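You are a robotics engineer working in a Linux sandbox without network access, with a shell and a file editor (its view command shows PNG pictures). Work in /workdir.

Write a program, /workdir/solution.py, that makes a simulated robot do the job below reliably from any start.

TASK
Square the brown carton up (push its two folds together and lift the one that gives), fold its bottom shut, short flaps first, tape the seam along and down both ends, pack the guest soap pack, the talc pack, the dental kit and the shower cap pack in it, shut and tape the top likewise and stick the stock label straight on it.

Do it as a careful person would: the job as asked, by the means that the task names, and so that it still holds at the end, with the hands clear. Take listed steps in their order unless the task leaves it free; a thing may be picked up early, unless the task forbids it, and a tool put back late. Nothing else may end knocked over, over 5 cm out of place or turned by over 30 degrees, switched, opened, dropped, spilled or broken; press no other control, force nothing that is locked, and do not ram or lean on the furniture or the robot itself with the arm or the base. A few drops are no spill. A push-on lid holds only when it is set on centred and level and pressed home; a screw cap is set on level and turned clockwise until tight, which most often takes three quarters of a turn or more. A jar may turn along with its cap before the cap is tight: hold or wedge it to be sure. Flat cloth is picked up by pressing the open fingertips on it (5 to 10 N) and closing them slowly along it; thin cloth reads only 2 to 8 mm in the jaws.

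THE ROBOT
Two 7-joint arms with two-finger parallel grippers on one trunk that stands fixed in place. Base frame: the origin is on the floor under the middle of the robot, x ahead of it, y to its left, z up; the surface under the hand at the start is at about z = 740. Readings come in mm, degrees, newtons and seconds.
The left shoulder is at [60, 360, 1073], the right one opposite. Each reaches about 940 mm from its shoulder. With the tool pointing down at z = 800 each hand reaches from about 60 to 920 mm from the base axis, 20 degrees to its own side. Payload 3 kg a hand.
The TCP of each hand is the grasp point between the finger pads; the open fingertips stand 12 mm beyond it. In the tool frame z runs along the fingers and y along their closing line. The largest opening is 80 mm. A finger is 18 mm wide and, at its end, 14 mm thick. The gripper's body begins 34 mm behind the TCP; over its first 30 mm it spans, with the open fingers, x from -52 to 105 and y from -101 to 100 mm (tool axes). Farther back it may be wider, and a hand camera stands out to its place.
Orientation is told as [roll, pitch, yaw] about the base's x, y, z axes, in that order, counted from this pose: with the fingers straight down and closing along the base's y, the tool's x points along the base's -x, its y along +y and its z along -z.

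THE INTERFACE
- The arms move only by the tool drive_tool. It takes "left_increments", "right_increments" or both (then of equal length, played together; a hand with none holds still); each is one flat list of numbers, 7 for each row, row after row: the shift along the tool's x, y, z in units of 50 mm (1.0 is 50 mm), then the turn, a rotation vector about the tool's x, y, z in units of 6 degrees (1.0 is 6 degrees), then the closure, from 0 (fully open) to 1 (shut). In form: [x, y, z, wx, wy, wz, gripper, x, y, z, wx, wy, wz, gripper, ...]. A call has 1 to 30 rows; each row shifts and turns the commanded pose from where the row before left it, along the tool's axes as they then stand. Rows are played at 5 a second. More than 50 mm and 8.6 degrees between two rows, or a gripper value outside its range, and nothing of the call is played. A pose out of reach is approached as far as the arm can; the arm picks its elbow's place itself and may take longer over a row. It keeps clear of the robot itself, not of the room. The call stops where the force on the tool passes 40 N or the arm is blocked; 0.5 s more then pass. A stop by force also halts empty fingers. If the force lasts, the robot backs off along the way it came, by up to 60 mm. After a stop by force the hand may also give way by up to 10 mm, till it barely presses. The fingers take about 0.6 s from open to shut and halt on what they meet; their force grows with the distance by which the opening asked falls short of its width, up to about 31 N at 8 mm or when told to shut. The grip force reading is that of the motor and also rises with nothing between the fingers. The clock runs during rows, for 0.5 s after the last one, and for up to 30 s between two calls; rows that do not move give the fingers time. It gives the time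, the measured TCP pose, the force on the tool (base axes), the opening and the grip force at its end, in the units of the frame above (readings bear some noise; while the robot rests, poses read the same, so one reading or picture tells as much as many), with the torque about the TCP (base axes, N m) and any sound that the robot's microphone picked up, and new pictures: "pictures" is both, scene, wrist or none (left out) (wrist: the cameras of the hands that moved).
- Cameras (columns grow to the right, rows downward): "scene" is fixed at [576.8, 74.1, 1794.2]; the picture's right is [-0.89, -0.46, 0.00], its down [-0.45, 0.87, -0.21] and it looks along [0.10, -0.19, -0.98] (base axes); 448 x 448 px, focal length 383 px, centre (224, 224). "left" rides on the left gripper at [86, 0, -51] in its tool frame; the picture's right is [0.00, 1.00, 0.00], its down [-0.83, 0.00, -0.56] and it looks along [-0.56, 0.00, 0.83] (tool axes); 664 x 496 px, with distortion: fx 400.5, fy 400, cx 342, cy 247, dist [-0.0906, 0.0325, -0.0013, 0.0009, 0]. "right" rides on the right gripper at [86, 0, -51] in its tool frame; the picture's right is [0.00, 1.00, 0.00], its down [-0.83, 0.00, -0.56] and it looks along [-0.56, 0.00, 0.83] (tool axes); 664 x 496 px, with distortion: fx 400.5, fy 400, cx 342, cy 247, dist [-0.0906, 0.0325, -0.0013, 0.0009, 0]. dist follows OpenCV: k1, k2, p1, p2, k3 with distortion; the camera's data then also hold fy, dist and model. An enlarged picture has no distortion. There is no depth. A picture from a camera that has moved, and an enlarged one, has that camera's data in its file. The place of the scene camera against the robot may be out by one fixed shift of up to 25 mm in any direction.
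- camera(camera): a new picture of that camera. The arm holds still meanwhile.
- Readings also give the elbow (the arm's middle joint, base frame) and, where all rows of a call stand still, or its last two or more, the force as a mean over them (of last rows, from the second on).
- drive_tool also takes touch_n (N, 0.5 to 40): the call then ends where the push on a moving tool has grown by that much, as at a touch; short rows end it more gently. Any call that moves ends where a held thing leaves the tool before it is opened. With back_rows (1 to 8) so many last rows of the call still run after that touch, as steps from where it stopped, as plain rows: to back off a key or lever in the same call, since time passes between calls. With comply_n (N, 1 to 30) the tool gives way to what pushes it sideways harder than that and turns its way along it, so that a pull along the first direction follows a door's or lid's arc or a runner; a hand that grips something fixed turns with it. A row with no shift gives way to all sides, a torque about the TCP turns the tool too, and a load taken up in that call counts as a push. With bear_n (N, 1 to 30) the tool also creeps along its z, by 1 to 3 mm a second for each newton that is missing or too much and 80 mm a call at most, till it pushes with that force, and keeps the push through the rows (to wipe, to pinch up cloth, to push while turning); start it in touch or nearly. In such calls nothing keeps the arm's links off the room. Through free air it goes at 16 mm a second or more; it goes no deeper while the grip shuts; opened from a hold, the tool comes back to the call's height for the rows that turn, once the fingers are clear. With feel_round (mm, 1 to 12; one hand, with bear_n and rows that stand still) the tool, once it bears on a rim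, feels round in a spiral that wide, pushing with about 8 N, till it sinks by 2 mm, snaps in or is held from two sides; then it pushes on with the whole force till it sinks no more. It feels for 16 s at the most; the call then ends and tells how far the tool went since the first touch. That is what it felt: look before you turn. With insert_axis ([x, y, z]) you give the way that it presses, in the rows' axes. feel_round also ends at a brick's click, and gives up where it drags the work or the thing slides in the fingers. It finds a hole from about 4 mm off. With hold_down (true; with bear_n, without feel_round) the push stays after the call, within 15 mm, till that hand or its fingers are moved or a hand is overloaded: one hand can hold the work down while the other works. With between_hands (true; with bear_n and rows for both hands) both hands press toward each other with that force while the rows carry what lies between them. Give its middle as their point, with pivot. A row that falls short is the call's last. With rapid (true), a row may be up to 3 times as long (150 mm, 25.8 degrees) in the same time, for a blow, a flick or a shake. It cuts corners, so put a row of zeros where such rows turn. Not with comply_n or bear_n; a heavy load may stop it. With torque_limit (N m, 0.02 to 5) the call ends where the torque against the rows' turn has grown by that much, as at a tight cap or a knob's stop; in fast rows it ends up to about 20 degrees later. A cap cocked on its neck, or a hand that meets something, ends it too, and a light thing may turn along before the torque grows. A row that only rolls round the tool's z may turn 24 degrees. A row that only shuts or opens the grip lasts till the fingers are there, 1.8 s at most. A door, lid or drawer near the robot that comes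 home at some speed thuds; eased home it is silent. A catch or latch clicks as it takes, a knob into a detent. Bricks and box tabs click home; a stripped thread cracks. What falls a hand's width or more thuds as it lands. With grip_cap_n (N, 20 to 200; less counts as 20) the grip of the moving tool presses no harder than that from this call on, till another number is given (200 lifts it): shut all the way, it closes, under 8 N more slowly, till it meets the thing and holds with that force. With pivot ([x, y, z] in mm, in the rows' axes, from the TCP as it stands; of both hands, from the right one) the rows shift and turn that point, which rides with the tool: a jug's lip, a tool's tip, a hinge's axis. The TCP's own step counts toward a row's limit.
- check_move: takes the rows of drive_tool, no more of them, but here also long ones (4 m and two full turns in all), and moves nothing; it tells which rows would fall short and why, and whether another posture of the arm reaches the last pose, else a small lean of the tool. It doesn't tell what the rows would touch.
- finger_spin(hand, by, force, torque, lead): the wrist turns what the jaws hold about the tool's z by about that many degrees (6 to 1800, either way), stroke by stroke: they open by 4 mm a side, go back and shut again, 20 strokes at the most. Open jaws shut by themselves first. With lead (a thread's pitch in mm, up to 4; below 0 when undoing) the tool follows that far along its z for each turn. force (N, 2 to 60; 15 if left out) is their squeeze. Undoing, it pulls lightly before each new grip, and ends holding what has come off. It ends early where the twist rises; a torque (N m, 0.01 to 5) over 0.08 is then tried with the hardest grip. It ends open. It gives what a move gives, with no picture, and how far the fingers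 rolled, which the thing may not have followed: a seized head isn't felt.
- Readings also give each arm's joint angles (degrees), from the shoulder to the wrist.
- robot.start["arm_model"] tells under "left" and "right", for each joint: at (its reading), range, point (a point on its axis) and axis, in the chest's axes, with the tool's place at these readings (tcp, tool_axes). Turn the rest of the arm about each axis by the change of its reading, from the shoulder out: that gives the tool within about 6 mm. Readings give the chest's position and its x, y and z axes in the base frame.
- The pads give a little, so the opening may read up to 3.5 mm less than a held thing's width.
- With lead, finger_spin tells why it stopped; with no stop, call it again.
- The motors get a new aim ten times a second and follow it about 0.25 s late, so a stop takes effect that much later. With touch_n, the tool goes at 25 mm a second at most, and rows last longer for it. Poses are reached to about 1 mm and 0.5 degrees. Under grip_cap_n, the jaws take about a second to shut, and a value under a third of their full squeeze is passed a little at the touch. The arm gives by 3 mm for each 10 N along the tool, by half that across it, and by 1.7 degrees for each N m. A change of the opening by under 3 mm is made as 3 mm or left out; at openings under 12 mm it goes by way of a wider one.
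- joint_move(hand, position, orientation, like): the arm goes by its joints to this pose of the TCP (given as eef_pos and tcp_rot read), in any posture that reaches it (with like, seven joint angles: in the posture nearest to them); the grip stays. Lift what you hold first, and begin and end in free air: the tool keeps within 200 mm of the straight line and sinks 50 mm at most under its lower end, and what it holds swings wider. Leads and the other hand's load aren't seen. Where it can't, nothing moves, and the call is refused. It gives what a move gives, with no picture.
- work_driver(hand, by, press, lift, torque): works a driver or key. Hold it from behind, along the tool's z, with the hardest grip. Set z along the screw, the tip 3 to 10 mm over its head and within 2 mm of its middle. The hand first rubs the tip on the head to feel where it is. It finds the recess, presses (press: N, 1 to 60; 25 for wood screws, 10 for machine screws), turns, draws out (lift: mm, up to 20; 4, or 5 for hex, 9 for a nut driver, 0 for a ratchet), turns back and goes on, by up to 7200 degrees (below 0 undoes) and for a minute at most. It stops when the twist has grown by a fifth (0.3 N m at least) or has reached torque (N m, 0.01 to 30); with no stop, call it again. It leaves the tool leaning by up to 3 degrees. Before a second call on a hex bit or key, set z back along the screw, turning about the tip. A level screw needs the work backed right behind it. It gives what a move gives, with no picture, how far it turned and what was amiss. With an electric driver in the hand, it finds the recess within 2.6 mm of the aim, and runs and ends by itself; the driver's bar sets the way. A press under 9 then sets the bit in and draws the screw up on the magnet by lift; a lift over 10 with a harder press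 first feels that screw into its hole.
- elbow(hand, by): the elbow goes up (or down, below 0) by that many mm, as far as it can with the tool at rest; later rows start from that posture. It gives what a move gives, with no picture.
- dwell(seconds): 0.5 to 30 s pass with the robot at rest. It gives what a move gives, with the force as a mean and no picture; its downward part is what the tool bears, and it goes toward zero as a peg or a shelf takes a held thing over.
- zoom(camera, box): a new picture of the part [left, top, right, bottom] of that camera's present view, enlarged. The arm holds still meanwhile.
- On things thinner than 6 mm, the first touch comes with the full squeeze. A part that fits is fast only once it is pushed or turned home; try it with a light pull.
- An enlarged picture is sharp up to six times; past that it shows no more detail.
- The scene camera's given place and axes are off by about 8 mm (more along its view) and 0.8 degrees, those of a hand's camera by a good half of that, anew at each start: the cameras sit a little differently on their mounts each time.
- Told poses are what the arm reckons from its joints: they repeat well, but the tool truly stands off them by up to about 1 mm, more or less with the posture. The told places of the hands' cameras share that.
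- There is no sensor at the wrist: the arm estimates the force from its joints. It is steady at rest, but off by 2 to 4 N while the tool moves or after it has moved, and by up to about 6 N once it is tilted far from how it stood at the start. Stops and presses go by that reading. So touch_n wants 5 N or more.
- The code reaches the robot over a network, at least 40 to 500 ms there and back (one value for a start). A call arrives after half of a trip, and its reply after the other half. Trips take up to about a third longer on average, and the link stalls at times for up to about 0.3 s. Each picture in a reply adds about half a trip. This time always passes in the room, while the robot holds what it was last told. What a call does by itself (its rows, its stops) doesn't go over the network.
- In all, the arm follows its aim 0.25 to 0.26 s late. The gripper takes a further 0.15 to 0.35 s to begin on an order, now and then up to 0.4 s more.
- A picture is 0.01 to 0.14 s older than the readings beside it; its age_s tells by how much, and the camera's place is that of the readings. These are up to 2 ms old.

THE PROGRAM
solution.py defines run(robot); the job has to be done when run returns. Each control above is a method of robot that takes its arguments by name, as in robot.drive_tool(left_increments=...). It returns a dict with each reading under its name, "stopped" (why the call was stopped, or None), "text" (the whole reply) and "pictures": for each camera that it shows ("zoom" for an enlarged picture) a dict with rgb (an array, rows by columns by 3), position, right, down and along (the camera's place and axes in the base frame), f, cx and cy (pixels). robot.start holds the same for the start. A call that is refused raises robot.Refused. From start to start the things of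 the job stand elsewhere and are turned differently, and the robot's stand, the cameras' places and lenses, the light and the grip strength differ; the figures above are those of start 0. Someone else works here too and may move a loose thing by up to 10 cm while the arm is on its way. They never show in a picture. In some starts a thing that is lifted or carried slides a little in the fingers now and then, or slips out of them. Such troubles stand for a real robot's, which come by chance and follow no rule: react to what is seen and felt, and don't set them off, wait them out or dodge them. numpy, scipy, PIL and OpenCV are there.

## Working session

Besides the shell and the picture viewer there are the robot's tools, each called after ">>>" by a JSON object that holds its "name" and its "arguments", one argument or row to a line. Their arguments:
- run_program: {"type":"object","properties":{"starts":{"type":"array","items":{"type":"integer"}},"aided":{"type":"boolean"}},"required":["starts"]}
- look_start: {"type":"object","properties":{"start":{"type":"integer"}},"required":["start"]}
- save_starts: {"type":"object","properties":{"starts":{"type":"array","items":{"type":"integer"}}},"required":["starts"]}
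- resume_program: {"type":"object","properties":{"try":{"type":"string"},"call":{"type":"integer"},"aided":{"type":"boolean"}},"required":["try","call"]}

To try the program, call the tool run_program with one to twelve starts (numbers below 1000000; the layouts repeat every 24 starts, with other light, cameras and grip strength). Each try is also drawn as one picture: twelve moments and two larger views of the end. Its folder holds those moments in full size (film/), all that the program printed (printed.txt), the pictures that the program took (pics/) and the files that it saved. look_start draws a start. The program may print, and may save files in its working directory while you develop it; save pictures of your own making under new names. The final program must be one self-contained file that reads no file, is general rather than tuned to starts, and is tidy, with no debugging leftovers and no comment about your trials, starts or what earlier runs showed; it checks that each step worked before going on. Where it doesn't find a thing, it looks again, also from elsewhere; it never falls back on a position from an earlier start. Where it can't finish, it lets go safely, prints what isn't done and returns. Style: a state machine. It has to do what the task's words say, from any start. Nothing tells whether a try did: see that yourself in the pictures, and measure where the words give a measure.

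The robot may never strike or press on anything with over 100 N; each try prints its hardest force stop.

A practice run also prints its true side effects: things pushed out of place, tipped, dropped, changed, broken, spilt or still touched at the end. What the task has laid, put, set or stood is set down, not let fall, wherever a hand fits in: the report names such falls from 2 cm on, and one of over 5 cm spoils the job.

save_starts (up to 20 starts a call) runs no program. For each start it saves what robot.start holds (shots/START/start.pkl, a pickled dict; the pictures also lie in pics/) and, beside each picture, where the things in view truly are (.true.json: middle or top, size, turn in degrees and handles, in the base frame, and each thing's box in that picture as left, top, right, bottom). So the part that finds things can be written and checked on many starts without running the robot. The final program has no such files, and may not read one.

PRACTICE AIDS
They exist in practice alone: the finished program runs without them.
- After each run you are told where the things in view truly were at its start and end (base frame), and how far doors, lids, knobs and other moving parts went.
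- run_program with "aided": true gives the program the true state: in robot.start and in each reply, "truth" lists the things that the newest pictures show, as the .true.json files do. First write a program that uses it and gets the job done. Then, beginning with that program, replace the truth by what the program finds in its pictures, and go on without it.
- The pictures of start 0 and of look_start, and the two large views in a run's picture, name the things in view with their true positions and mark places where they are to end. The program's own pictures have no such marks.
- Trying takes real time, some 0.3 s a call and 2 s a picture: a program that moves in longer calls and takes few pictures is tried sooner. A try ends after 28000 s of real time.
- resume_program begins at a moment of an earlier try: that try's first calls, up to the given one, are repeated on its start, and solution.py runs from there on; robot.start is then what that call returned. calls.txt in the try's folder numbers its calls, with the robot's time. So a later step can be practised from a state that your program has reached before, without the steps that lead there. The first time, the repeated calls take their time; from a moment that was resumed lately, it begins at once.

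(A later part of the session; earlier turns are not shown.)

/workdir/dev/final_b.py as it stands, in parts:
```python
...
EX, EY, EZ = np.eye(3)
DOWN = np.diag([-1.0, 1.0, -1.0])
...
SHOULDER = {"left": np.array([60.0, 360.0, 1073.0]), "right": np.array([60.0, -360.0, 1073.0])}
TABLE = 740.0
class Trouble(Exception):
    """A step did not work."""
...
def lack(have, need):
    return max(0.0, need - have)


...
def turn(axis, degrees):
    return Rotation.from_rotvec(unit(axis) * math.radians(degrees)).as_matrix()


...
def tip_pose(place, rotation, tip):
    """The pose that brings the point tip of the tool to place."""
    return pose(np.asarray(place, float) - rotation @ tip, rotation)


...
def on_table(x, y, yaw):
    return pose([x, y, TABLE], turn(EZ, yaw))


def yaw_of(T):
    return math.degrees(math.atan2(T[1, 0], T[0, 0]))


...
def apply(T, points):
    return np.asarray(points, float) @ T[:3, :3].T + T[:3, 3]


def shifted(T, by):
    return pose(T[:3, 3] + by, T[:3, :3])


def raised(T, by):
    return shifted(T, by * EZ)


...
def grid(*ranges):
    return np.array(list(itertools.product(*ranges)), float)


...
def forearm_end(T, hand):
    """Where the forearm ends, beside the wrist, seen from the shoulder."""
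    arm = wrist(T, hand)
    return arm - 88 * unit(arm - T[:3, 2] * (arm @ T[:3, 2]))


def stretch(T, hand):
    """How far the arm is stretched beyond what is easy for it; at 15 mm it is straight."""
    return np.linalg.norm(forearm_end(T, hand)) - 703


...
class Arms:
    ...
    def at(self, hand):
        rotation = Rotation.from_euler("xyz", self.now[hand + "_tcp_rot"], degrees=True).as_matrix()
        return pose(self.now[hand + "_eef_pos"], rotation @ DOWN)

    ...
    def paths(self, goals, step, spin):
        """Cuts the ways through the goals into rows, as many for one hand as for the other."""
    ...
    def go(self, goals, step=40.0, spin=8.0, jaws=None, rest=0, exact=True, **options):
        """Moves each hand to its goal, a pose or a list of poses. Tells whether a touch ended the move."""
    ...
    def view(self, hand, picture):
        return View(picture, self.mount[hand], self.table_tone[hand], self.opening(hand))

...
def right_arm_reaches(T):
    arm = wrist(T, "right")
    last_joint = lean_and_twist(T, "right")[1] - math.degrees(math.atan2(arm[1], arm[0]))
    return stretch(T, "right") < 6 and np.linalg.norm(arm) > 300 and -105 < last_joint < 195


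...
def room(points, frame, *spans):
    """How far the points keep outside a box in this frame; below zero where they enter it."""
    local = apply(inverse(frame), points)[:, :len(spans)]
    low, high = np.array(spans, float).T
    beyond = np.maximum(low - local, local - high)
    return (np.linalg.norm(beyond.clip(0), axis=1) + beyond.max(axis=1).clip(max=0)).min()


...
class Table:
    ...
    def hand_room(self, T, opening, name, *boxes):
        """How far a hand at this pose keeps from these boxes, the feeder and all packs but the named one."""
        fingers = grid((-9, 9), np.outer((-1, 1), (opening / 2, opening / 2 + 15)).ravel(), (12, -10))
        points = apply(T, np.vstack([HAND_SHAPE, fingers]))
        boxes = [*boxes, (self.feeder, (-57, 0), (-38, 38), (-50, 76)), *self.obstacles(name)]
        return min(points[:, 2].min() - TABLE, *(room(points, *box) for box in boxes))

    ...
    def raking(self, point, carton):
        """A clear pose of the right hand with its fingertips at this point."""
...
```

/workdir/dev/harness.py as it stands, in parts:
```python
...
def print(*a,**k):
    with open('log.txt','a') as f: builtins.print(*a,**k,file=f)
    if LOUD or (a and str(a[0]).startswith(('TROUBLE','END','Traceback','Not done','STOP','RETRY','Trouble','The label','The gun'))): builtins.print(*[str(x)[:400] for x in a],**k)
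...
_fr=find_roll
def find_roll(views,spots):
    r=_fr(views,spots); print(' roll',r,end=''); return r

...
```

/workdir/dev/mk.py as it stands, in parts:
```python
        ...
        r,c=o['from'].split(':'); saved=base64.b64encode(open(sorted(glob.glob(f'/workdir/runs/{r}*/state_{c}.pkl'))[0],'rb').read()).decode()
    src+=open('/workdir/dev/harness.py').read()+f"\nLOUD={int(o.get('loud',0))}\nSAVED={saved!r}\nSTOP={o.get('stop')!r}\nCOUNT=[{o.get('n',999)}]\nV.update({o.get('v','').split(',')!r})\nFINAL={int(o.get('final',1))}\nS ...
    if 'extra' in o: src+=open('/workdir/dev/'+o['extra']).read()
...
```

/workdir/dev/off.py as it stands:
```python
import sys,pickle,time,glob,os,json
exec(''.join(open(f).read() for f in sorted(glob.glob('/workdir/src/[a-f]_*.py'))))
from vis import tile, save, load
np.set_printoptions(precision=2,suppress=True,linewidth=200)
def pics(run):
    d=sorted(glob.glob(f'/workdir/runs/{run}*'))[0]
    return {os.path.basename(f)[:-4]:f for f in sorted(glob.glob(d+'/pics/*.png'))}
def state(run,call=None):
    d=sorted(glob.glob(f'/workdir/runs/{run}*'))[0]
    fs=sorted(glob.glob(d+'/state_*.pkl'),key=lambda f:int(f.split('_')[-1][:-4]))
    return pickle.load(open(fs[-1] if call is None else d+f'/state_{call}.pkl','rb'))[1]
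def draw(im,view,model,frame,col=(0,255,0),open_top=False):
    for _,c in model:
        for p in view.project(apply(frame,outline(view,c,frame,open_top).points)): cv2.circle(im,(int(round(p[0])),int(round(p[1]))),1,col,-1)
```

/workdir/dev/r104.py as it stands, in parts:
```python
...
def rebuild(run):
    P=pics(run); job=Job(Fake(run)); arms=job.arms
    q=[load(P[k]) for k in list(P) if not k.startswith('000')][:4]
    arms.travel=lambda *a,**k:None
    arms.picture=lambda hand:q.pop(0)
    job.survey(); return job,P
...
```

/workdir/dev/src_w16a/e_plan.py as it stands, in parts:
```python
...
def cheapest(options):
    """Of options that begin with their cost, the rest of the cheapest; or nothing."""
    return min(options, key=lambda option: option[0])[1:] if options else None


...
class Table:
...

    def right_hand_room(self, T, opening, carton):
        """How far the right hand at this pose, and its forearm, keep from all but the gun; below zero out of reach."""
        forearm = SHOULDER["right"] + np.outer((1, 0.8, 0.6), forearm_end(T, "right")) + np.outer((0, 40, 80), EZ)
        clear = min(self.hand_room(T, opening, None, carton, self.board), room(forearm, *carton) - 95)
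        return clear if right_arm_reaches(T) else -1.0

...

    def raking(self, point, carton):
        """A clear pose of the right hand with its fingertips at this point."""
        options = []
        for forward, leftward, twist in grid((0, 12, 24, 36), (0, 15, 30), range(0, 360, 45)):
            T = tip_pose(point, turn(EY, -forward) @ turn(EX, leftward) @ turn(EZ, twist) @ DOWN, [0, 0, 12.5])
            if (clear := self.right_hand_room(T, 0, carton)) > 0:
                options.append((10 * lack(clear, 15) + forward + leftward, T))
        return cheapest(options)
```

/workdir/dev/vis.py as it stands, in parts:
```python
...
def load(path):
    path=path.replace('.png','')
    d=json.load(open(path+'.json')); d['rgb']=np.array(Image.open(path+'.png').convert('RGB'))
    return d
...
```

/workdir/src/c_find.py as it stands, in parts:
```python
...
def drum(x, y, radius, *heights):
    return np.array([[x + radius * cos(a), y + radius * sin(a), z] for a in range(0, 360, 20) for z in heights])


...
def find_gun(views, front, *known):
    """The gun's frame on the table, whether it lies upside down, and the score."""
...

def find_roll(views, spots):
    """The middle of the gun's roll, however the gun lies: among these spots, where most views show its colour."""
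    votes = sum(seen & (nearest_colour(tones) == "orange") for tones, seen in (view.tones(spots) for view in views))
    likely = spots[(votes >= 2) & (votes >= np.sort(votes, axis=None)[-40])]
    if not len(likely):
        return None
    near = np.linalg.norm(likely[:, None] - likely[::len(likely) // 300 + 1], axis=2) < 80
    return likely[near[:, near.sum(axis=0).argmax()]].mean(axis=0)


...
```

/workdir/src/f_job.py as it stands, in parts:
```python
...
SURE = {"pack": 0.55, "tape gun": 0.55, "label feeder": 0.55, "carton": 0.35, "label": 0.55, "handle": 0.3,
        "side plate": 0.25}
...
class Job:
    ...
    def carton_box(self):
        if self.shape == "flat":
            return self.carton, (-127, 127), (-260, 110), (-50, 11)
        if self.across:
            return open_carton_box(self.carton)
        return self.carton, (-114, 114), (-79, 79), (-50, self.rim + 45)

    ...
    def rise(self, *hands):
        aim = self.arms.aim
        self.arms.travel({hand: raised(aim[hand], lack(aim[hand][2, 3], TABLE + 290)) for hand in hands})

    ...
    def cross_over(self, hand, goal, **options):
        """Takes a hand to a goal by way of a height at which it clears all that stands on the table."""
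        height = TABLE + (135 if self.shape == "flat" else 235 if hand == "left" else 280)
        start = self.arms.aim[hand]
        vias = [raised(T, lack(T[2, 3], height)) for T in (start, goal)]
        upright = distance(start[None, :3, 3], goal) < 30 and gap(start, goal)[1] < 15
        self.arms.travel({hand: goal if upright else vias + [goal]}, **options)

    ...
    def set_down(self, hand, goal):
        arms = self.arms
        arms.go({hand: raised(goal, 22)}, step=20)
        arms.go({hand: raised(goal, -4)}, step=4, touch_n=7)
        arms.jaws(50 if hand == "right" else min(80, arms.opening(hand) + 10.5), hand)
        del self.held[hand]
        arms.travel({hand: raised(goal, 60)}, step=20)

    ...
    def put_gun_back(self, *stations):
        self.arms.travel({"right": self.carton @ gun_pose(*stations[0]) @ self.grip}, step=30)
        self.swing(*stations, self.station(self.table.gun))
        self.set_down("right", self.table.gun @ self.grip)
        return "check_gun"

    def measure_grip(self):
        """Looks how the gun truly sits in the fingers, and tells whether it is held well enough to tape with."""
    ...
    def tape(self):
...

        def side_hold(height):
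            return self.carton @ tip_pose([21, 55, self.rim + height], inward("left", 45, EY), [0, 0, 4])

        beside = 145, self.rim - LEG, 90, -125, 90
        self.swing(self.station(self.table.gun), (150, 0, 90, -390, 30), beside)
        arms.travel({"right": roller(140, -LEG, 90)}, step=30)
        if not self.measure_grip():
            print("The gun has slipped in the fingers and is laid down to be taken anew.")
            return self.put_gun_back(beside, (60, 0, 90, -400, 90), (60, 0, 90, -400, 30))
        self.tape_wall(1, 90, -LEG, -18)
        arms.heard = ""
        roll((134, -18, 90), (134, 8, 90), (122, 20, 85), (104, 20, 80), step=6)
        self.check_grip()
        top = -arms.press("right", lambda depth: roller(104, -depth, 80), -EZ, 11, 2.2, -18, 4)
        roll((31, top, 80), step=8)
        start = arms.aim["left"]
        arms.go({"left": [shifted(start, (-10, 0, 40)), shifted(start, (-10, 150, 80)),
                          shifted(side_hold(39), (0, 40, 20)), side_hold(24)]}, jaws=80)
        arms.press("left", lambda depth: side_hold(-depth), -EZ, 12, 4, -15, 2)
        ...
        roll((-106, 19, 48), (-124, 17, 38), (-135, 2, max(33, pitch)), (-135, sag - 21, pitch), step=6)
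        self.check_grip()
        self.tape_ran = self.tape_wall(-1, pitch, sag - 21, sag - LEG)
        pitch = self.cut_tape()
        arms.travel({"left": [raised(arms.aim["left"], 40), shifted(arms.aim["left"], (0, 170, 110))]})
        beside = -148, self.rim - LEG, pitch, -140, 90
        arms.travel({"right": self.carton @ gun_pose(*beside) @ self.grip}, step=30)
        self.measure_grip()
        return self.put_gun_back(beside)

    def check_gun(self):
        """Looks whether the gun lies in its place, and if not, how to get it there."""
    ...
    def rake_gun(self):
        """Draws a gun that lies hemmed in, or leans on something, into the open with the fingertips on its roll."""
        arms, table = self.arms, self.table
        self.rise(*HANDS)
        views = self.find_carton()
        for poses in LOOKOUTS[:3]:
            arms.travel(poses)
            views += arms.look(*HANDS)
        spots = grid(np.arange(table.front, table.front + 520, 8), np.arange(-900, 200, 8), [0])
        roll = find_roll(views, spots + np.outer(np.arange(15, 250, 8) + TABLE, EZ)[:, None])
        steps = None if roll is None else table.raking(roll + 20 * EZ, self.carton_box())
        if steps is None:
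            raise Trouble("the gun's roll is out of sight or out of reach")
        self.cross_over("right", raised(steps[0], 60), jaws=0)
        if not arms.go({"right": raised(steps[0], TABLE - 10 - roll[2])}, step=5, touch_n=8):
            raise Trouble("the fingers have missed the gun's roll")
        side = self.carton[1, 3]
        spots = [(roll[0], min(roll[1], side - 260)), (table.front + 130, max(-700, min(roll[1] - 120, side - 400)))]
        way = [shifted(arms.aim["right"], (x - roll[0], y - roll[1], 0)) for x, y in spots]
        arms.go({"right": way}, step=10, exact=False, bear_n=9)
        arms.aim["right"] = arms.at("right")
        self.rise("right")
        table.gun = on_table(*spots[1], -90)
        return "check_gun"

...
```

```bash
cd /workdir; cat runs/100_start104/log.txt | cut -c1-420; cd dev; python3 - <<'E'
import pickle
s,L=pickle.load(open('/workdir/runs/100_start104/log.pkl','rb'))
for n,c,k,kw,r in L[-3:]:
    print(n,k,{a:(len(b)//7 if isinstance(b,list) else b) for a,b in kw.items()}); print(r['text'][:1500]); print()
E
```

```text
[rake_gun 180]
    #181 L p=[ 533. -166. 1030.] e=[0.1 0.1 0. ] F=[ 0.   0.1 -0.9] o=80.1 R p=[ 820. -206. 1030.] e=[ 0.2 -0.  -0.5] F=[ 1.5 -0.5  0. ] o=80.1  
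    #182 L p=[ 628.   40. 1056.] e=[ 0.2 -0.8  0.5] F=[ 0.3  1.1 -1.2] o=80.1 R p=[ 628. -371. 1055.] e=[ 0.4 -0.1 -0.9] F=[ 2.7 -0.3  0.5] o=80.1    fits 0.54 0.54  C [ 622. -159.] 0 s=0.54 a=90 e=[-1.7  5.5] 0.3 W=88.3 B[88 . 53 53] T[0 . 1 1] t90

    #185 L p=[ 480.  120. 1131.] e=[ 0.  -0.2  0.6] F=[ 2.5  1.8 -0.2] o=80.1 R p=[ 480. -480. 1131.] e=[-0.1  0.2  1.3] F=[-0.1  0.   0.5] o=80.1  
    #188 L p=[ 560.  260. 1100.] e=[ 0.4  0.  -0.2] F=[ 2.   1.4 -0.6] o=80.1 R p=[ 560. -620. 1100.] e=[ 0.5 -0.5 -0.3] F=[ 0.2 -0.6 -0.1] o=80.1  
    #191 L p=[ 760.  161. 1080.] e=[-0.3  0.7  0. ] F=[1.  2.2 0.4] o=80.1 R p=[ 760. -439. 1080.] e=[-0.5  0.6  0.5] F=[1.3 0.1 0.8] o=80.1   roll [ 922.8 -274.9  769.5]
    #194 R p=[ 916. -282.  858.] e=[-0.1 -0.8 -0.3] F=[ 1.6 -0.2  0.4] o=0.0  
    #195 R p=[ 917. -282.  767.] e=[0. 0. 0.] F=[-0.8  0.6  2.2] o=0.0  stopped in row 20 (right hand): the force on the tool changed by as much as was asked; the commanded pose now lies on the row's line, as far along as the tool got
    #196 R p=[ 929. -338.  762.] e=[0. 0. 0.] F=[ 1.4 12.  19.1] o=0.0  right hand out of reach, approached as far as the arm can: row 8 (row 8: the arm is stretched; short by 7.0 mm and 0.0 degrees)Trouble in rake_gun: a hand cannot reach its place
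STOP at recover 196
END 196 453.6
W=88.3 B[88 . 53 .] T[0 . . 1] t90
194 drive_tool {'right_increments': 18}
time_s: 446.4
left_eef_pos: [759.8, 160.8, 1080.4]
left_tcp_rot: [-0.3, -7.9, -89.9]
left_contact_force: [1.2, 2.5, -0.6]
left_torque: [-0.25, 0.31, 0.07]
left_opening: 80.1
left_grip_force: 0.1
left_joint angles: [8.6, 33.0, 7.6, 71.0, 3.7, 74.5, -75.9]
left_elbow: [296.0, 313.0, 1294.1]
right_eef_pos: [916.4, -282.0, 858.0]
right_tcp_rot: [29.8, -36.0, 0.0]
right_contact_force: [1.6, -0.2, 0.4]
right_torque: [-0.1, 0.2, 0.28]
right_opening: 0.0
right_grip_force: 18.4
right_joint angles: [-14.5, 67.1, 29.2, 62.8, 20.4, 24.7, -35.9]
right_elbow: [379.0, -401.2, 1129.9]
right joints allow a turn about the tool's z of: [170.0, -200.0]
chest position: [0.2, -0.5, 1073.0]
chest axes: [[1.0, 0.0, 0.0], [0.0, 1.0, 0.0001], [0.0, -0.0001, 1.0]]

195 drive_tool {'right_increments': 20, 'touch_n': 8}
time_s: 451.2
left_eef_pos: [759.7, 160.7, 1080.4]
left_tcp_rot: [-0.3, -7.9, -89.9]
left_contact_force: [0.3, 2.0, 0.2]
left_torque: [-0.03, 0.14, 0.02]
left_opening: 80.1
left_grip_force: 0.0
left_joint angles: [8.6, 33.0, 7.6, 71.0, 3.7, 74.5, -75.9]
left_elbow: [296.0, 313.0, 1294.1]
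right_eef_pos: [916.8, -281.8, 766.7]
right_tcp_rot: [29.7, -35.8, 0.1]
right_contact_force: [-0.8, 0.6, 2.2]
right_torque: [-0.24, 0.44, 0.28]
right_opening: 0.0
right_grip_force: 18.3
right_joint angles: [-11.7, 80.5, 29.6, 50.7, 19.3, 24.5, -39.3]
right_elbow: [384.9, -386.0, 1054.2]
right joints allow a turn about the tool's z of: [170.0, -190.0]
chest position: [0.1, -0.4, 1073.0]
chest axes: [[1.0, 0.0, 0.0001], [0.0, 1.0, 0.0], [-0.0001, 0.0, 1.0]]
stopped in row 20 (right hand): the force on the tool changed by as much as was asked; the commanded pose now lies on the row's line, as far along as the tool got

196 drive_tool {'right_increments': 30, 'bear_n': 9}
time_s: 453.6
left_eef_pos: [759.3, 161.2, 1080.8]
left_tcp_rot: [-0.2, -8.0, -89.9]
left_contact_force: [1.2, 1.0, -0.8]
left_torque: [-0.01, 0.21, 0.0]
left_opening: 80.1
left_grip_force: 0.0
left_joint angles: [8.6, 33.0, 7.6, 71.0, 3.7, 74.5, -75.9]
left_elbow: [296.0, 313.0, 1294.1]
right_eef_pos: [929.2, -338.5, 761.6]
right_tcp_rot: [29.5, -33.0, -1.7]
right_contact_force: [1.4, 12.0, 19.1]
right_torque: [-0.29, 2.18, -0.95]
right_opening: 0.0
right_grip_force: 18.0
right_joint angles: [-9.9, 91.1, 27.1, 27.8, 15.3, 38.5, -33.6]
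right_elbow: [375.9, -376.9, 994.0]
right hand out of reach, approached as far as the arm can: row 8 (row 8: the arm is stretched; short by 7.0 mm and 0.0 degrees)
right joints allow a turn about the tool's z of: [0.0, 0.0]
chest position: [-0.3, 0.0, 1073.0]
chest axes: [[1.0, 0.0, 0.0006], [0.0, 1.0, -0.0004], [-0.0006, 0.0004, 1.0]]
```

View /workdir/runs/100_start104/film.png

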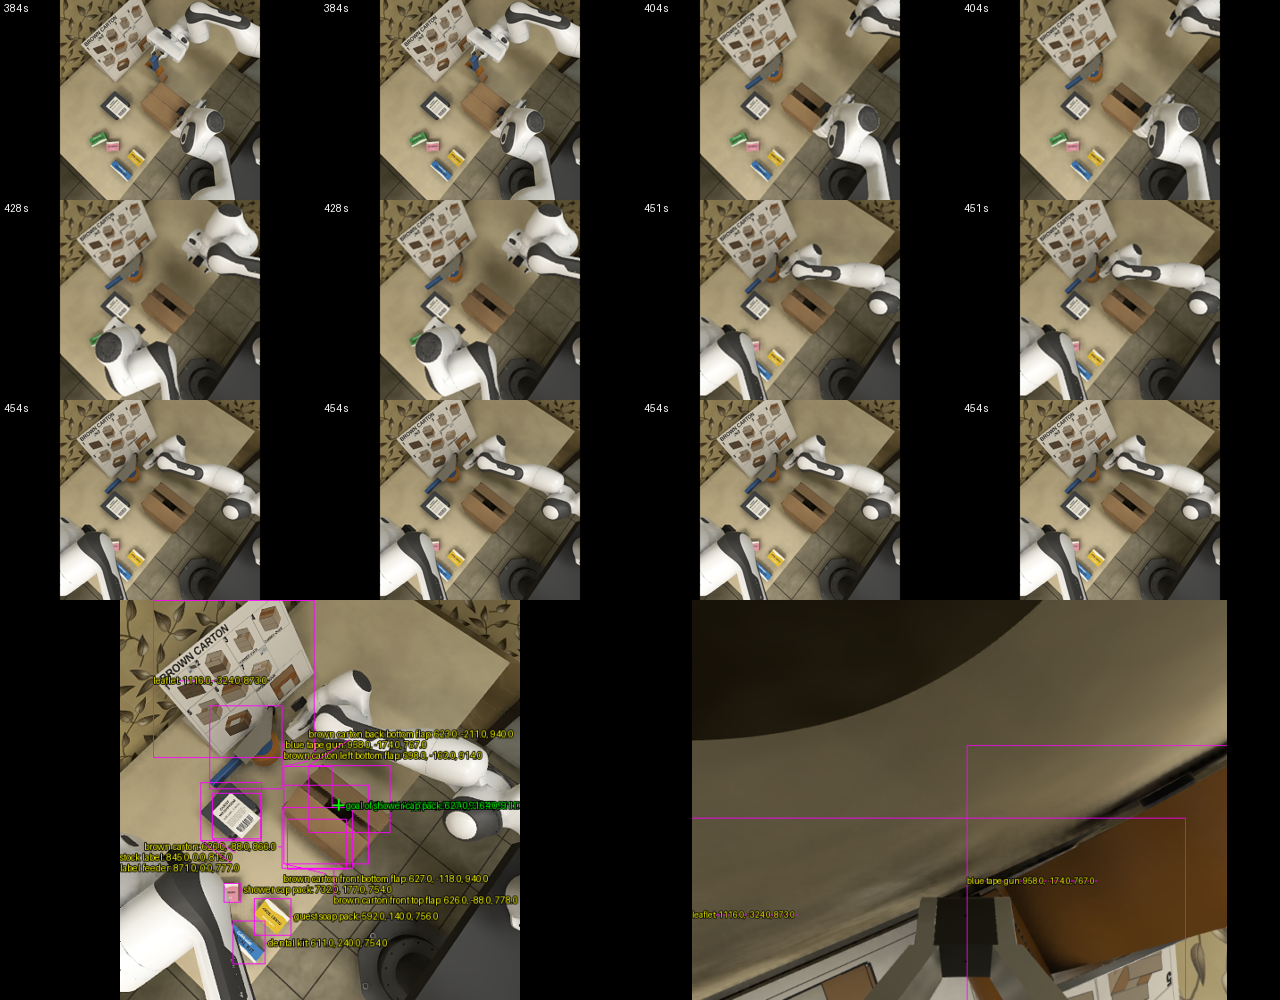

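```bash
cd /workdir; grep -n "GUN = " -A4 src/c_find.py; python3 - <<'E'
p='src/f_job.py'; s=open(p).read()
s=s.replace('''        self.set_down("right", self.table.gun @ self.grip)
        return "check_gun"

    def measure_grip''','''        self.set_down("right", self.table.gun @ self.grip)

    def measure_grip''')
s=s.replace('''            print("The gun has slipped in the fingers and is laid down to be taken anew.")
            return self.put_gun_back(beside, (60, 0, 90, -400, 90), (60, 0, 90, -400, 30))
''','''            self.put_gun_back(beside, (60, 0, 90, -400, 90), (60, 0, 90, -400, 30))
            raise Trouble("the gun had slipped in the fingers and is laid down")
''')
s=s.replace('''        return self.put_gun_back(beside)
''','''        self.put_gun_back(beside)
        return "check_gun"
''')
s=s.replace('''        spots = grid(np.arange(table.front, table.front + 520, 8), np.arange(-900, 200, 8), [0])
        roll = find_roll(views, spots + np.outer(np.arange(15, 250, 8) + TABLE, EZ)[:, None])
''','''        gun, upturned, score = find_gun(views, table.front, table.gun)
        lies_flat = score > SURE["tape gun"]
        roll = apply(gun, [33.5, 0 if upturned else 10, 30]) if lies_flat else find_roll(views, table.front)
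''')
s=s.replace('''        side = self.carton[1, 3]
        spots = [(roll[0], min(roll[1], side - 260)), (table.front + 130, max(-700, min(roll[1] - 120, side - 400)))]
''','''        spots = [np.minimum(roll[:2], self.carton[:2, 3] + (230, -260)),
                 (table.front + 130, max(-700, min(roll[1] - 120, self.carton[1, 3] - 400)))]
''')
open(p,'w').write(s)
p='src/c_find.py'; s=open(p).read()
s=s.replace('''def find_roll(views, spots):
    """The middle of the gun's roll, however the gun lies: among these spots, where most views show its colour."""
''','''def find_roll(views, front):
    """The middle of the gun's roll, however the gun lies: the spot over the table where most views show its colour."""
    spots = grid(np.arange(front, front + 520, 8), np.arange(-900, 200, 8), [TABLE])
    spots = spots + np.outer(np.arange(15, 250, 8), EZ)[:, None]
''')
open(p,'w').write(s)
E
cd dev; python3 - <<'E'
from r104 import *
job,P=rebuild('098_start104'); t=job.table; arms=job.arms
V=lambda k:arms.view(k.split('_')[1],load(P[k]))
ks=[k for k in P if int(k[:3])>=219]
g=find_gun([V('216_right')],t.front)[0]
job.shape='open'; job.across=False; job.carton=on_table(628,-165,0)
for a in (219,245,271,293,316,338):
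    views=[V(k) for k in ks if a<=int(k[:3])][:8]
    t0=time.time(); f,u,s=find_gun(views,t.front,g); roll=apply(f,[33.5,0,30]); r=t.raking(roll+20*EZ,job.carton_box())
    print(a,f[:2,3],round(yaw_of(f)),u,round(s,2),round(time.time()-t0,1),roll,find_roll(views,t.front),None if r is None else (r[0][:3,2],stretch(r[0],'right')))
E
```

```text
20:GUN = [(["blue"], drum(33.5, 10, 37, 53)), (["orange"], drum(33.5, 10, 54, 5, 53)),
21-       (["blue"], grid((-152, -20), (-28, -7), (14, 44)))]
22:UPTURNED_GUN = [(["shade", "light"], np.array([[-41, -17, 54], [-41, 37, 54], [142, 62, 54], [66, -17, 54]])),
23-                (["orange"], drum(33.5, -10, 54, 0, 48)[20:]), (["blue"], grid((-152, -41), (7, 28), (11, 41)))]
24-FEEDER = [(["light"], grid((-57, 57), (-38, 38), [75])), (["dark"], grid((-28, 82), (-59, 59), (0, 74)))]
25-
26-
219 [ 951.97 -189.7 ] -100 True 0.68 3.3 [ 945.96 -222.66  770.  ] [ 921.62 -272.92  769.26] None
245 [ 956.96 -174.83] -94 True 0.68 2.7 [ 954.72 -208.25  770.  ] [ 931.43 -264.87  769.78] None
271 [ 960.43 -168.04] -91 True 0.68 2.7 [ 959.77 -201.53  770.  ] [ 925.46 -215.63  772.51] None
293 [ 960.45 -168.31] -91 True 0.68 2.9 [ 959.67 -201.8   770.  ] [ 925.16 -219.44  773.39] None
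316 [ 960.47 -167.84] -91 True 0.68 3.1 [ 959.81 -201.33  770.  ] [ 926.08 -219.65  773.28] None
338 [ 960.47 -167.16] -91 True 0.68 3.0 [ 959.69 -200.66  770.  ] [ 925.02 -219.01  773.37] None
```

```bash
cd /workdir/dev; python3 - <<'E'
from r104 import *
job,P=rebuild('098_start104'); t=job.table
job.shape='open'; job.across=False; job.carton=on_table(628,-165,0); box=job.carton_box()
for point in ([946,-223,790],[922,-228,790],[935,-205,790]):
    out=[]
    for forward, leftward, twist in grid((24,36,48,60), (0, 15, 30,45), range(0, 360, 45)):
        T = tip_pose(point, turn(EY, -forward) @ turn(EX, leftward) @ turn(EZ, twist) @ DOWN, [0, 0, 12.5])
        forearm = SHOULDER["right"] + np.outer((1, 0.8, 0.6), forearm_end(T, "right")) + np.outer((0, 40, 80), EZ)
        out.append((forward,leftward,twist,t.hand_room(T,0,None,box,t.board),room(forearm,*box)-95,stretch(T,'right'),right_arm_reaches(T)))
    print(point)
    best={}
    for o in out:
        k=o[:2]
        if k not in best or o[3]>best[k][3]: best[k]=o
    for o in best.values(): print('  ',np.round(o,0))
E
```

```text
[946, -223, 790]
   [ 24.   0.   0.  13. -59.  34.   0.]
   [ 24.  15.   0.  10. -46.  31.   0.]
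   [ 24.  30. 315.   9. -13.  37.   0.]
   [ 24.  45. 315.   2.  18.  51.   0.]
   [ 36.   0.   0.  15. -89.  12.   0.]
   [ 36.  15. 135.  12. -68.  10.   0.]
   [ 36.  30. 315.  10. -36.  17.   0.]
   [ 36.  45. 315.  -5.   6.  33.   0.]
   [ 48.   0. 180.  16. -86.   1.   1.]
   [ 48.  15. 225.  13. -78.   1.   0.]
   [ 48.  30.   0.   4. -54.   5.   1.]
   [ 48.  45.  90. -13.  -9.  20.   0.]
   [ 60.   0. 180.  18. -66.   3.   1.]
   [ 60.  15. 180.  14. -98.   4.   1.]
   [ 60.  30. 180.   8. -72.   1.   0.]
   [ 60.  45. 225. -14. -19.  13.   0.]
[922, -228, 790]
   [ 24.   0.   0.  34. -83.  10.   0.]
   [ 24.  15.   0.  32. -56.   7.   0.]
   [ 24.  30. 315.  26. -19.  13.   0.]
   [ 24.  45. 315.   2.  21.  28.   0.]
   [ 36.   0.   0.  36. -90. -12.   1.]
   [ 36.  15. 180.  33. -64. -13.   1.]
   [ 36.  30. 180.  21. -34.  -7.   1.]
   [36. 45. 90.  5.  6.  9.  0.]
   [ 48.   0.   0.  15. -81. -22.   1.]
   [ 48.  15. 225.  25. -74. -22.   0.]
   [ 48.  30. 180.  25. -50. -18.   1.]
   [ 48.  45. 225.  -2.  -6.  -3.   0.]
   [ 60.   0. 180.  -0. -60. -20.   1.]
   [ 60.  15. 225.   4. -95. -19.   0.]
   [ 60.  30. 180.  25. -68. -22.   0.]
   [ 60.  45. 225.   8. -15. -10.   0.]
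[935, -205, 790]
   [ 24.   0.   0.  23. -70.  27.   0.]
   [ 24.  15.   0.  20. -64.  23.   0.]
   [ 24.  30. 315.  19. -33.  28.   0.]
   [ 24.  45. 315.   2.   4.  41.   0.]
   [ 36.   0.   0.  24. -99.   4.   1.]
   [ 36.  15. 135.  22. -84.   2.   1.]
   [ 36.  30. 315.  10. -54.   8.   0.]
   [ 36.  45. 270.  -4. -13.  23.   0.]
   [  48.    0.  180.   26. -100.   -6.    1.]
   [ 48.  15. 225.  23. -92.  -7.   0.]
   [ 48.  30. 180.  13. -70.  -3.   1.]
   [ 48.  45.  90. -13. -28.  11.   0.]
   [ 60.   0. 180.  13. -79.  -5.   1.]
   [  60.   15.  180.    9. -111.   -3.    1.]
   [ 60.  30. 180.  18. -89.  -7.   0.]
   [ 60.  45. 225.  -4. -37.   4.   0.]
```

```bash
cd /workdir; grep -n "def drum" -A5 src/*.py; python3 - <<'E'
p='src/f_job.py'; s=open(p).read()
a=s.index('        gun, upturned, score = find_gun(views'); b=s.index('        arms.go({"right": way}, step=10, exact=False, bear_n=9)')
s=s[:a]+'''        gun, upturned, score = find_gun(views, table.front, table.gun)
        if score > SURE["tape gun"]:
            points = apply(gun, drum(33.5, -10 if upturned else 10, 34, 50))
        else:
            points = find_roll(views, table.front)
        steps = table.raking(points, self.carton_box())
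        if steps is None:
            raise Trouble("the gun's roll is out of sight or out of reach")
        touch, roll = steps
        self.cross_over("right", raised(touch, 60), jaws=0)
        if not arms.go({"right": raised(touch, TABLE + 10 - roll[2])}, step=5, touch_n=8):
            raise Trouble("the fingers have missed the gun's roll")
        spots = [np.minimum(roll[:2], self.carton[:2, 3] + (230, -260)),
                 (table.front + 130, max(-700, min(roll[1] - 120, self.carton[1, 3] - 400)))]
        way = [shifted(arms.aim["right"], (x - roll[0], y - roll[1], 0)) for x, y in spots]
'''+s[b:]
open(p,'w').write(s)
p='src/c_find.py'; s=open(p).read()
s=s.replace('''    """The middle of the gun's roll, however the gun lies: the spot over the table where most views show its colour."""''','''    """A point on top of the gun's roll, however the gun lies, or none: from where most views show its colour."""''')
s=s.replace('''    if not len(likely):
        return None
    near =''','''    if not len(likely):
        return []
    near =''')
s=s.replace('''    return likely[near[:, near.sum(axis=0).argmax()]].mean(axis=0)''','''    return [likely[near[:, near.sum(axis=0).argmax()]].mean(axis=0) + 20 * EZ]''')
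open(p,'w').write(s)
p='src/e_plan.py'; s=open(p).read()
a=s.index('    def raking(self')
s=s[:a]+'''    def raking(self, points, carton):
        """A clear pose of the right hand with its fingertips at one of these points, and that point."""
        options = []
        poses = grid((0, 12, 24, 36), (0, 15, 30, 40), range(0, 360, 45))
        for point, (forward, leftward, twist) in itertools.product(points, poses):
            T = tip_pose(point, turn(EY, -forward) @ turn(EX, leftward) @ turn(EZ, twist) @ DOWN, [0, 0, 12.5])
            if (clear := self.right_hand_room(T, 0, carton, girth=70)) > 0:
                options.append((10 * lack(clear, 40) + forward + leftward, T, point))
        return cheapest(options)
'''
s=s.replace("def right_hand_room(self, T, opening, carton):","def right_hand_room(self, T, opening, carton, girth=95):").replace("room(forearm, *carton) - 95)","room(forearm, *carton) - girth)")
open(p,'w').write(s)
E
cd dev; python3 - <<'E'
from r104 import *
job,P=rebuild('098_start104'); t=job.table
job.shape='open'; job.across=False; job.carton=on_table(628,-165,0); box=job.carton_box()
for g,u in ((on_table(952,-190,-100),1),(on_table(960,-168,-91),1),(on_table(900,-150,-90),0),(on_table(860,-250,90),0),(on_table(800,-350,30),0)):
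    t0=time.time(); r=t.raking(apply(g, drum(33.5, -10 if u else 10, 34, 50)),box)
    print(None if r is None else (r[1],r[0][:3,2],stretch(r[0],'right'),t.right_hand_room(r[0],0,box,70)),time.time()-t0)
E
tail -c 600 ../src/e_plan.py
```

```text
src/c_find.py:13:def drum(x, y, radius, *heights):
src/c_find.py-14-    return np.array([[x + radius * cos(a), y + radius * sin(a), z] for a in range(0, 360, 20) for z in heights])
src/c_find.py-15-
src/c_find.py-16-
src/c_find.py-17-# A model is a list of convex parts: the colours along a part's outline, and its corners in the thing's frame.
src/c_find.py-18-FLAT_CARTON = [(["card"], np.vstack([grid((-127, 127), [107], (0, 7)), grid((-127, 127), [-257], (4, 11))]))]
(array([ 910.29, -243.11,  790.  ]), array([ 0.35,  0.5 , -0.79]), np.float64(0.9382152784439768), np.float64(17.162499439492763)) 1.1486825942993164
(array([ 919.68, -217.8 ,  790.  ]), array([ 0.45,  0.64, -0.62]), np.float64(0.7669144550536657), np.float64(6.7699155909441515)) 1.1269664764404297
(array([ 898.37, -215.45,  790.  ]), array([ 0.31,  0.64, -0.7 ]), np.float64(-0.826739818176975), np.float64(14.870631195453825)) 1.1385891437530518
(array([ 838.37, -248.45,  790.  ]), array([ 0.  ,  0.5 , -0.87]), np.float64(-6.566294710993816), np.float64(41.704903170939886)) 1.1431474685668945
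(array([ 802.16, -350.64,  790.  ]), array([ 0.,  0., -1.]), np.float64(-45.70932961653898), np.float64(46.95879339460325)) 1.1523895263671875
 carton):
        """A clear pose of the right hand with its fingertips at one of these points, and that point."""
        options = []
        poses = grid((0, 12, 24, 36), (0, 15, 30, 40), range(0, 360, 45))
        for point, (forward, leftward, twist) in itertools.product(points, poses):
            T = tip_pose(point, turn(EY, -forward) @ turn(EX, leftward) @ turn(EZ, twist) @ DOWN, [0, 0, 12.5])
            if (clear := self.right_hand_room(T, 0, carton, girth=70)) > 0:
                options.append((10 * lack(clear, 40) + forward + leftward, T, point))
        return cheapest(options)
```

```bash
cd /workdir; sed -i 's/10 \* lack(clear, 40) + forward/10 * lack(clear, 20) + forward/' src/e_plan.py; cd dev; python3 - <<'E'
p='harness.py'; s=open(p).read()
s=s.replace("def find_roll(views,spots):\n    r=_fr(views,spots)","def find_roll(views,front):\n    r=_fr(views,front)")
open(p,'w').write(s)
E
python3 mk.py from=098_start104:180 stop=check_tape v=rake_gun
```

```text
(no output)
```

>>> {"name": "resume_program", "arguments": {
  "try": "098_start104",
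  "call": 180,
  "aided": true
}}

```text
start 104: the program ran to its end; ended at 564 s after 74 calls; force stops 1, the hardest at 40 N; side effects: none; picture: runs/101_start104/film.png
truly, at the start (base frame, mm): brown carton middle [720.0, -225.0, 742.0], turned -90.0 degrees; guest soap pack middle [591.0, 10.0, 756.0], turned 14.0 degrees; brown carton inside top [675.0, -225.0, 818.0], turned -90.0 degrees; talc pack middle [849.0, 150.0, 757.0], turned -114.0 degrees; dental kit middle [690.0, 10.0, 754.0], turned -93.0 degrees; shower cap pack middle [732.0, 177.0, 754.0], turned 44.0 degrees; stock label middle [845.0, 0.0, 815.0], turned -90.0 degrees; brown carton back bottom flap middle [631.0, -375.0, 751.0], turned to 0.0 degrees (shut 90.0, open 0.0); brown carton front bottom flap middle [631.0, -225.0, 742.0], turned to 0.0 degrees (shut 90.0, open 0.0); brown carton left bottom flap middle [635.0, -190.0, 748.0], turned to 0.0 degrees (shut 90.0, open 0.0); brown carton back wall middle [720.0, -375.0, 751.0], turned to 178.0 degrees (shut 90.0, open 0.0); brown carton left wall middle [720.0, -190.0, 748.0], turned to 2.0 degrees (shut 90.0, open 0.0); brown carton back top flap middle [809.0, -375.0, 751.0], turned to 0.0 degrees (shut 90.0, open 0.0); brown carton front top flap middle [809.0, -225.0, 742.0], turned to 0.0 degrees (shut 90.0, open 0.0); brown carton left top flap middle [805.0, -190.0, 748.0], turned to 0.0 degrees (shut 90.0, open 0.0); label feeder middle [871.0, 0.0, 777.0], turned -90.0 degrees
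truly, at the end (base frame, mm): brown carton middle [626.0, -88.0, 866.0], turned -180.0 degrees; guest soap pack middle [592.0, 140.0, 756.0], turned 0.0 degrees; brown carton inside top [627.0, -164.0, 911.0], turned -180.0 degrees; talc pack middle [819.0, 202.0, 757.0], turned -113.0 degrees; dental kit middle [611.0, 240.0, 754.0], turned -180.0 degrees; shower cap pack middle [732.0, 177.0, 754.0], turned 44.0 degrees; stock label middle [845.0, 0.0, 815.0], turned -90.0 degrees; blue tape gun middle [735.0, -636.0, 769.0], turned 10.0 degrees; brown carton front bottom flap middle [627.0, -118.0, 940.0], turned to 53.2 degrees (shut 90.0, open 0.0); label feeder middle [871.0, 0.0, 777.0], turned -90.0 degrees; brown carton left bottom flap middle [698.0, -163.0, 914.0], turned to 88.4 degrees (shut 90.0, open 0.0); brown carton left wall middle [737.0, -164.0, 866.0], turned to 88.3 degrees (shut 90.0, open 0.0); brown carton front top flap middle [626.0, -88.0, 778.0], turned to 1.2 degrees (shut 90.0, open 0.0); brown carton back bottom flap middle [623.0, -211.0, 940.0], turned to 53.1 degrees (shut 90.0, open 0.0); brown carton right bottom flap middle [551.0, -166.0, 914.0], turned to 88.4 degrees (shut 90.0, open 0.0); brown carton left top flap middle [737.0, -164.0, 782.0], turned to 0.0 degrees (shut 90.0, open 0.0)
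truly, parts that move: brown carton back bottom flap turns from 90 (shut) to 0 (open) degrees: 0 at the start, 0 to 53.1 on the way, 53.1 at the end; brown carton front bottom flap turns from 90 (shut) to 0 (open) degrees: 0 at the start, 0 to 53.2 on the way, 53.2 at the end; brown carton left bottom flap turns from 90 (shut) to 0 (open) degrees: 0 at the start, 0 to 88.4 on the way, 88.4 at the end; brown carton back wall turns from 90 (shut) to 0 (open) degrees: 178 at the start, 91.7 to 178 on the way, 91.7 at the end; brown carton left wall turns from 90 (shut) to 0 (open) degrees: 2 at the start, 2 to 88.3 on the way, 88.3 at the end; brown carton back top flap turns from 90 (shut) to 0 (open) degrees: 0 at the start, 0 to 1 on the way, 1 at the end; brown carton front top flap turns from 90 (shut) to 0 (open) degrees: 0 at the start, 0 to 1.2 on the way, 1.2 at the end; brown carton left top flap turns from 90 (shut) to 0 (open) degrees: 0 at the start, 0 to 0 on the way, 0 at the end
Trouble in rake_gun: stopped in row 3 (right hand): the force on the tool passed its limit at 40 N (the readings are from after the stop); the commanded pose is now the measured one
STOP at check_tape 253
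END 253 563.0
```

```bash
cd /workdir; cat runs/101_start104/log.txt | cut -c1-380 | grep -v " L p="
```

```text
[rake_gun 180]

    #194 R p=[ 904. -249.  861.] e=[-1.4  0.4  0.8] F=[ 0.7  0.3 -0.4] o=0.0  
    #195 R p=[ 906. -249.  812.] e=[0. 0. 0.] F=[ 1.9  0.2 -0.1] o=0.0  stopped in row 13 (right hand): the force on the tool changed by as much as was asked; the commanded pose now lies on the row's line, as far along as the tool got
    #197 R p=[ 784. -444.  763.] e=[0. 0. 0.] F=[ 3.   0.4 -0.1] o=10.0  stopped in row 3 (right hand): the force on the tool passed its limit at 40 N (the readings are from after the stop); the commanded pose is now the measured oneTrouble in rake_gun: stopped in row 3 (right hand): the force on the tool passed its limit at 40 N (the readings are from after the stop); the comm
[recover 197][check_gun 203]  gun [ 944. -365.] -166U s=0.37  gun [ 941. -215.] -114 s=0.00  gun [ 988. -201.] -85 s=0.00  gun [ 973. -274.] -60U s=0.38  gun [ 980. -222.] -113U s=0.49  gun [ 992. -237.] -95 s=0.00[rake_gun 220]

    #234 R p=[ 864. -329.  873.] e=[-1.3 -0.8  0.4] F=[ 2.8 -1.5  0.9] o=0.0  
    #235 R p=[ 865. -329.  859.] e=[0. 0. 0.] F=[ 2.  -2.   0.6] o=0.0  stopped in row 6 (right hand): the force on the tool changed by as much as was asked; the commanded pose now lies on the row's line, as far along as the tool got
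    #237 R p=[ 664. -560.  766.] e=[ 20.2  -0.1 -93.1] F=[1.3 0.  0.5] o=0.0  
    #238 R p=[ 665. -559. 1030.] e=[0.4 0.9 0.2] F=[ 0.9 -0.6 -0.5] o=0.0  [check_gun 238]  gun [ 825. -397.] -30 s=0.72  gun [ 826. -399.] -30 s=0.78[fetch_gun 242][check_gun 251]  gun [ 738. -634.] 9 s=0.84STOP at check_tape 253
END 253 563.0
W=88.3 B[88 88 53 53] T[0 . 1 .] t90
```

```bash
cd /workdir; python3 - <<'E'
p='src/f_job.py'; s=open(p).read()
s=s.replace('''        arms.go({"right": way}, step=10, exact=False, bear_n=9)
        arms.aim["right"] = arms.at("right")
        self.rise("right")
        table.gun = on_table(*spots[1], -90)
''','''        for T in arms.paths({"right": way}, 40, 8)["right"][1:]:
            arms.go({"right": T}, step=10, exact=False, bear_n=9)
            if arms.at("right")[2, 3] < TABLE + 45:
                break
        arms.aim["right"] = arms.at("right")
        self.rise("right")
        table.gun = on_table(*arms.aim["right"][:2, 3], -90)
''')
open(p,'w').write(s)
E
cd dev; python3 mk.py from=098_start104:180 stop=check_tape v=rake_gun
```

```text
(no output)
```

>>> {"name": "resume_program", "arguments": {
  "try": "098_start104",
  "call": 180,
  "aided": true
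}}

```text
start 104: the program ran to its end; ended at 587 s after 88 calls; force stops 1, the hardest at 40 N; side effects: none; picture: runs/102_start104/film.png
truly, at the start (base frame, mm): brown carton middle [720.0, -225.0, 742.0], turned -90.0 degrees; guest soap pack middle [591.0, 10.0, 756.0], turned 14.0 degrees; brown carton inside top [675.0, -225.0, 818.0], turned -90.0 degrees; talc pack middle [849.0, 150.0, 757.0], turned -114.0 degrees; dental kit middle [690.0, 10.0, 754.0], turned -93.0 degrees; shower cap pack middle [732.0, 177.0, 754.0], turned 44.0 degrees; stock label middle [845.0, 0.0, 815.0], turned -90.0 degrees; brown carton back bottom flap middle [631.0, -375.0, 751.0], turned to 0.0 degrees (shut 90.0, open 0.0); brown carton front bottom flap middle [631.0, -225.0, 742.0], turned to 0.0 degrees (shut 90.0, open 0.0); brown carton left bottom flap middle [635.0, -190.0, 748.0], turned to 0.0 degrees (shut 90.0, open 0.0); brown carton back wall middle [720.0, -375.0, 751.0], turned to 178.0 degrees (shut 90.0, open 0.0); brown carton left wall middle [720.0, -190.0, 748.0], turned to 2.0 degrees (shut 90.0, open 0.0); brown carton back top flap middle [809.0, -375.0, 751.0], turned to 0.0 degrees (shut 90.0, open 0.0); brown carton front top flap middle [809.0, -225.0, 742.0], turned to 0.0 degrees (shut 90.0, open 0.0); brown carton left top flap middle [805.0, -190.0, 748.0], turned to 0.0 degrees (shut 90.0, open 0.0); label feeder middle [871.0, 0.0, 777.0], turned -90.0 degrees
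truly, at the end (base frame, mm): brown carton middle [626.0, -88.0, 866.0], turned -180.0 degrees; guest soap pack middle [592.0, 140.0, 756.0], turned 0.0 degrees; brown carton inside top [627.0, -164.0, 911.0], turned -180.0 degrees; talc pack middle [819.0, 202.0, 757.0], turned -113.0 degrees; dental kit middle [611.0, 240.0, 754.0], turned -180.0 degrees; shower cap pack middle [732.0, 177.0, 754.0], turned 44.0 degrees; stock label middle [845.0, 0.0, 815.0], turned -90.0 degrees; blue tape gun middle [746.0, -640.0, 769.0], turned 8.0 degrees; brown carton front bottom flap middle [627.0, -118.0, 940.0], turned to 53.2 degrees (shut 90.0, open 0.0); label feeder middle [871.0, 0.0, 777.0], turned -90.0 degrees; brown carton left bottom flap middle [698.0, -163.0, 914.0], turned to 88.4 degrees (shut 90.0, open 0.0); brown carton left wall middle [737.0, -164.0, 866.0], turned to 88.3 degrees (shut 90.0, open 0.0); brown carton front top flap middle [626.0, -88.0, 778.0], turned to 1.2 degrees (shut 90.0, open 0.0); brown carton back bottom flap middle [623.0, -211.0, 940.0], turned to 53.1 degrees (shut 90.0, open 0.0); brown carton right bottom flap middle [551.0, -166.0, 914.0], turned to 88.4 degrees (shut 90.0, open 0.0); brown carton left top flap middle [737.0, -164.0, 782.0], turned to 0.0 degrees (shut 90.0, open 0.0)
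truly, parts that move: brown carton back bottom flap turns from 90 (shut) to 0 (open) degrees: 0 at the start, 0 to 53.1 on the way, 53.1 at the end; brown carton front bottom flap turns from 90 (shut) to 0 (open) degrees: 0 at the start, 0 to 53.2 on the way, 53.2 at the end; brown carton left bottom flap turns from 90 (shut) to 0 (open) degrees: 0 at the start, 0 to 88.4 on the way, 88.4 at the end; brown carton back wall turns from 90 (shut) to 0 (open) degrees: 178 at the start, 91.7 to 178 on the way, 91.7 at the end; brown carton left wall turns from 90 (shut) to 0 (open) degrees: 2 at the start, 2 to 88.3 on the way, 88.3 at the end; brown carton back top flap turns from 90 (shut) to 0 (open) degrees: 0 at the start, 0 to 1 on the way, 1 at the end; brown carton front top flap turns from 90 (shut) to 0 (open) degrees: 0 at the start, 0 to 1.2 on the way, 1.2 at the end; brown carton left top flap turns from 90 (shut) to 0 (open) degrees: 0 at the start, 0 to 0 on the way, 0 at the end
Trouble in rake_gun: stopped in row 2 (right hand): the force on the tool passed its limit at 40 N (the readings are from after the stop); the commanded pose is now the measured one
STOP at check_tape 267
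END 267 586.4
```

```bash
cd /workdir; cat runs/102_start104/log.txt | cut -c1-380 | grep -v " L p="
```

```text
[rake_gun 180]

    #194 R p=[ 905. -249.  860.] e=[-0.7  0.3  0.2] F=[1.8 0.5 0.2] o=0.0  
    #195 R p=[ 906. -250.  809.] e=[0. 0. 0.] F=[ 2.2 -0.7  1.6] o=0.0  stopped in row 14 (right hand): the force on the tool changed by as much as was asked; the commanded pose now lies on the row's line, as far along as the tool got
    #196 R p=[ 901. -276.  808.] e=[ 7.1  9.7 -1. ] F=[ 3.2  3.6 15.5] o=0.0  
    #197 R p=[ 893. -308.  808.] e=[10.9 12.3 -0.9] F=[ 4.6  5.4 24. ] o=0.0  
    #198 R p=[ 883. -343.  808.] e=[11.8 13.3 -1.1] F=[ 4.   7.5 26.4] o=0.0  
    #199 R p=[ 872. -377.  808.] e=[12.1 14.2 -1.1] F=[ 4.6  6.5 25.6] o=0.0  
    #200 R p=[ 861. -413.  808.] e=[12.7 13.4 -1. ] F=[ 4.3  7.1 28. ] o=0.0  
    #201 R p=[ 832. -436.  808.] e=[13.6 10.9 -1.1] F=[ 6.   4.2 26.4] o=0.0  
    #202 R p=[ 802. -456.  808.] e=[13.1 10.2 -1.3] F=[ 6.1  4.3 28.7] o=0.0  
    #203 R p=[ 800. -460.  811.] e=[0. 0. 0.] F=[-0.3 -0.5  8. ] o=9.2  stopped in row 2 (right hand): the force on the tool passed its limit at 40 N (the readings are from after the stop); the commanded pose is now the measured oneTrouble in rake_gun: stopped in row 2 (right hand): the force on the tool passed its limit at 40 N (the readings are from after the stop); the comma
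[recover 203][check_gun 209]  gun [ 859. -408.] -100U s=0.67  gun [ 853. -413.] -103U s=0.55  gun [ 857. -410.] -101U s=0.73  gun [ 853. -413.] -103U s=0.55  gun [ 857. -410.] -101U s=0.73  gun [ 853. -413.] -103U s=0.55  gun [ 857. -410.] -101U s=0.73[turn_gun_over 226][rake_gun 226]

    #240 R p=[ 830. -473.  863.] e=[-0.8 -0.   0.3] F=[0.5 0.9 0. ] o=0.0  
    #241 R p=[ 830. -473.  811.] e=[0. 0. 0.] F=[ 0.6 -0.4  0.8] o=0.0  stopped in row 13 (right hand): the force on the tool changed by as much as was asked; the commanded pose now lies on the row's line, as far along as the tool got
    #242 R p=[ 830. -474.  811.] e=[-0.3 -0.1 -0.2] F=[-0.7 -1.1  5.2] o=0.0  
    #243 R p=[ 801. -492.  810.] e=[ 1.1  0.9 -0.6] F=[1.3 0.4 9. ] o=0.0  
    #244 R p=[ 771. -512.  810.] e=[ 2.1  1.6 -0.9] F=[1.3 0.8 9.9] o=0.0  
    #245 R p=[ 740. -533.  810.] e=[ 1.6  0.2 -0.8] F=[ 3.  -0.7  7.7] o=0.0  
    #246 R p=[ 710. -553.  810.] e=[ 2.1  0.4 -0.7] F=[2.9 0.  8.4] o=0.0  
    #247 R p=[ 680. -573.  810.] e=[ 2.4  0.4 -0.7] F=[ 2.1 -0.7 10.9] o=0.0  
    #248 R p=[ 649. -593.  810.] e=[ 2.1  0.1 -0.8] F=[1.9 0.7 9. ] o=0.0  
    #249 R p=[ 649. -592. 1025.] e=[ 0.1  1.2 -5.4] F=[ 0.  -0.1 -0.2] o=0.0  [check_gun 249]  gun [ 676. -528.] -102U s=0.59  gun [ 675. -530.] -102U s=0.55[turn_gun_over 253][check_gun 265]  gun [ 749. -638.] 8 s=0.85STOP at check_tape 267
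END 267 586.4
W=88.3 B[88 88 53 53] T[0 . 1 .] t90
```

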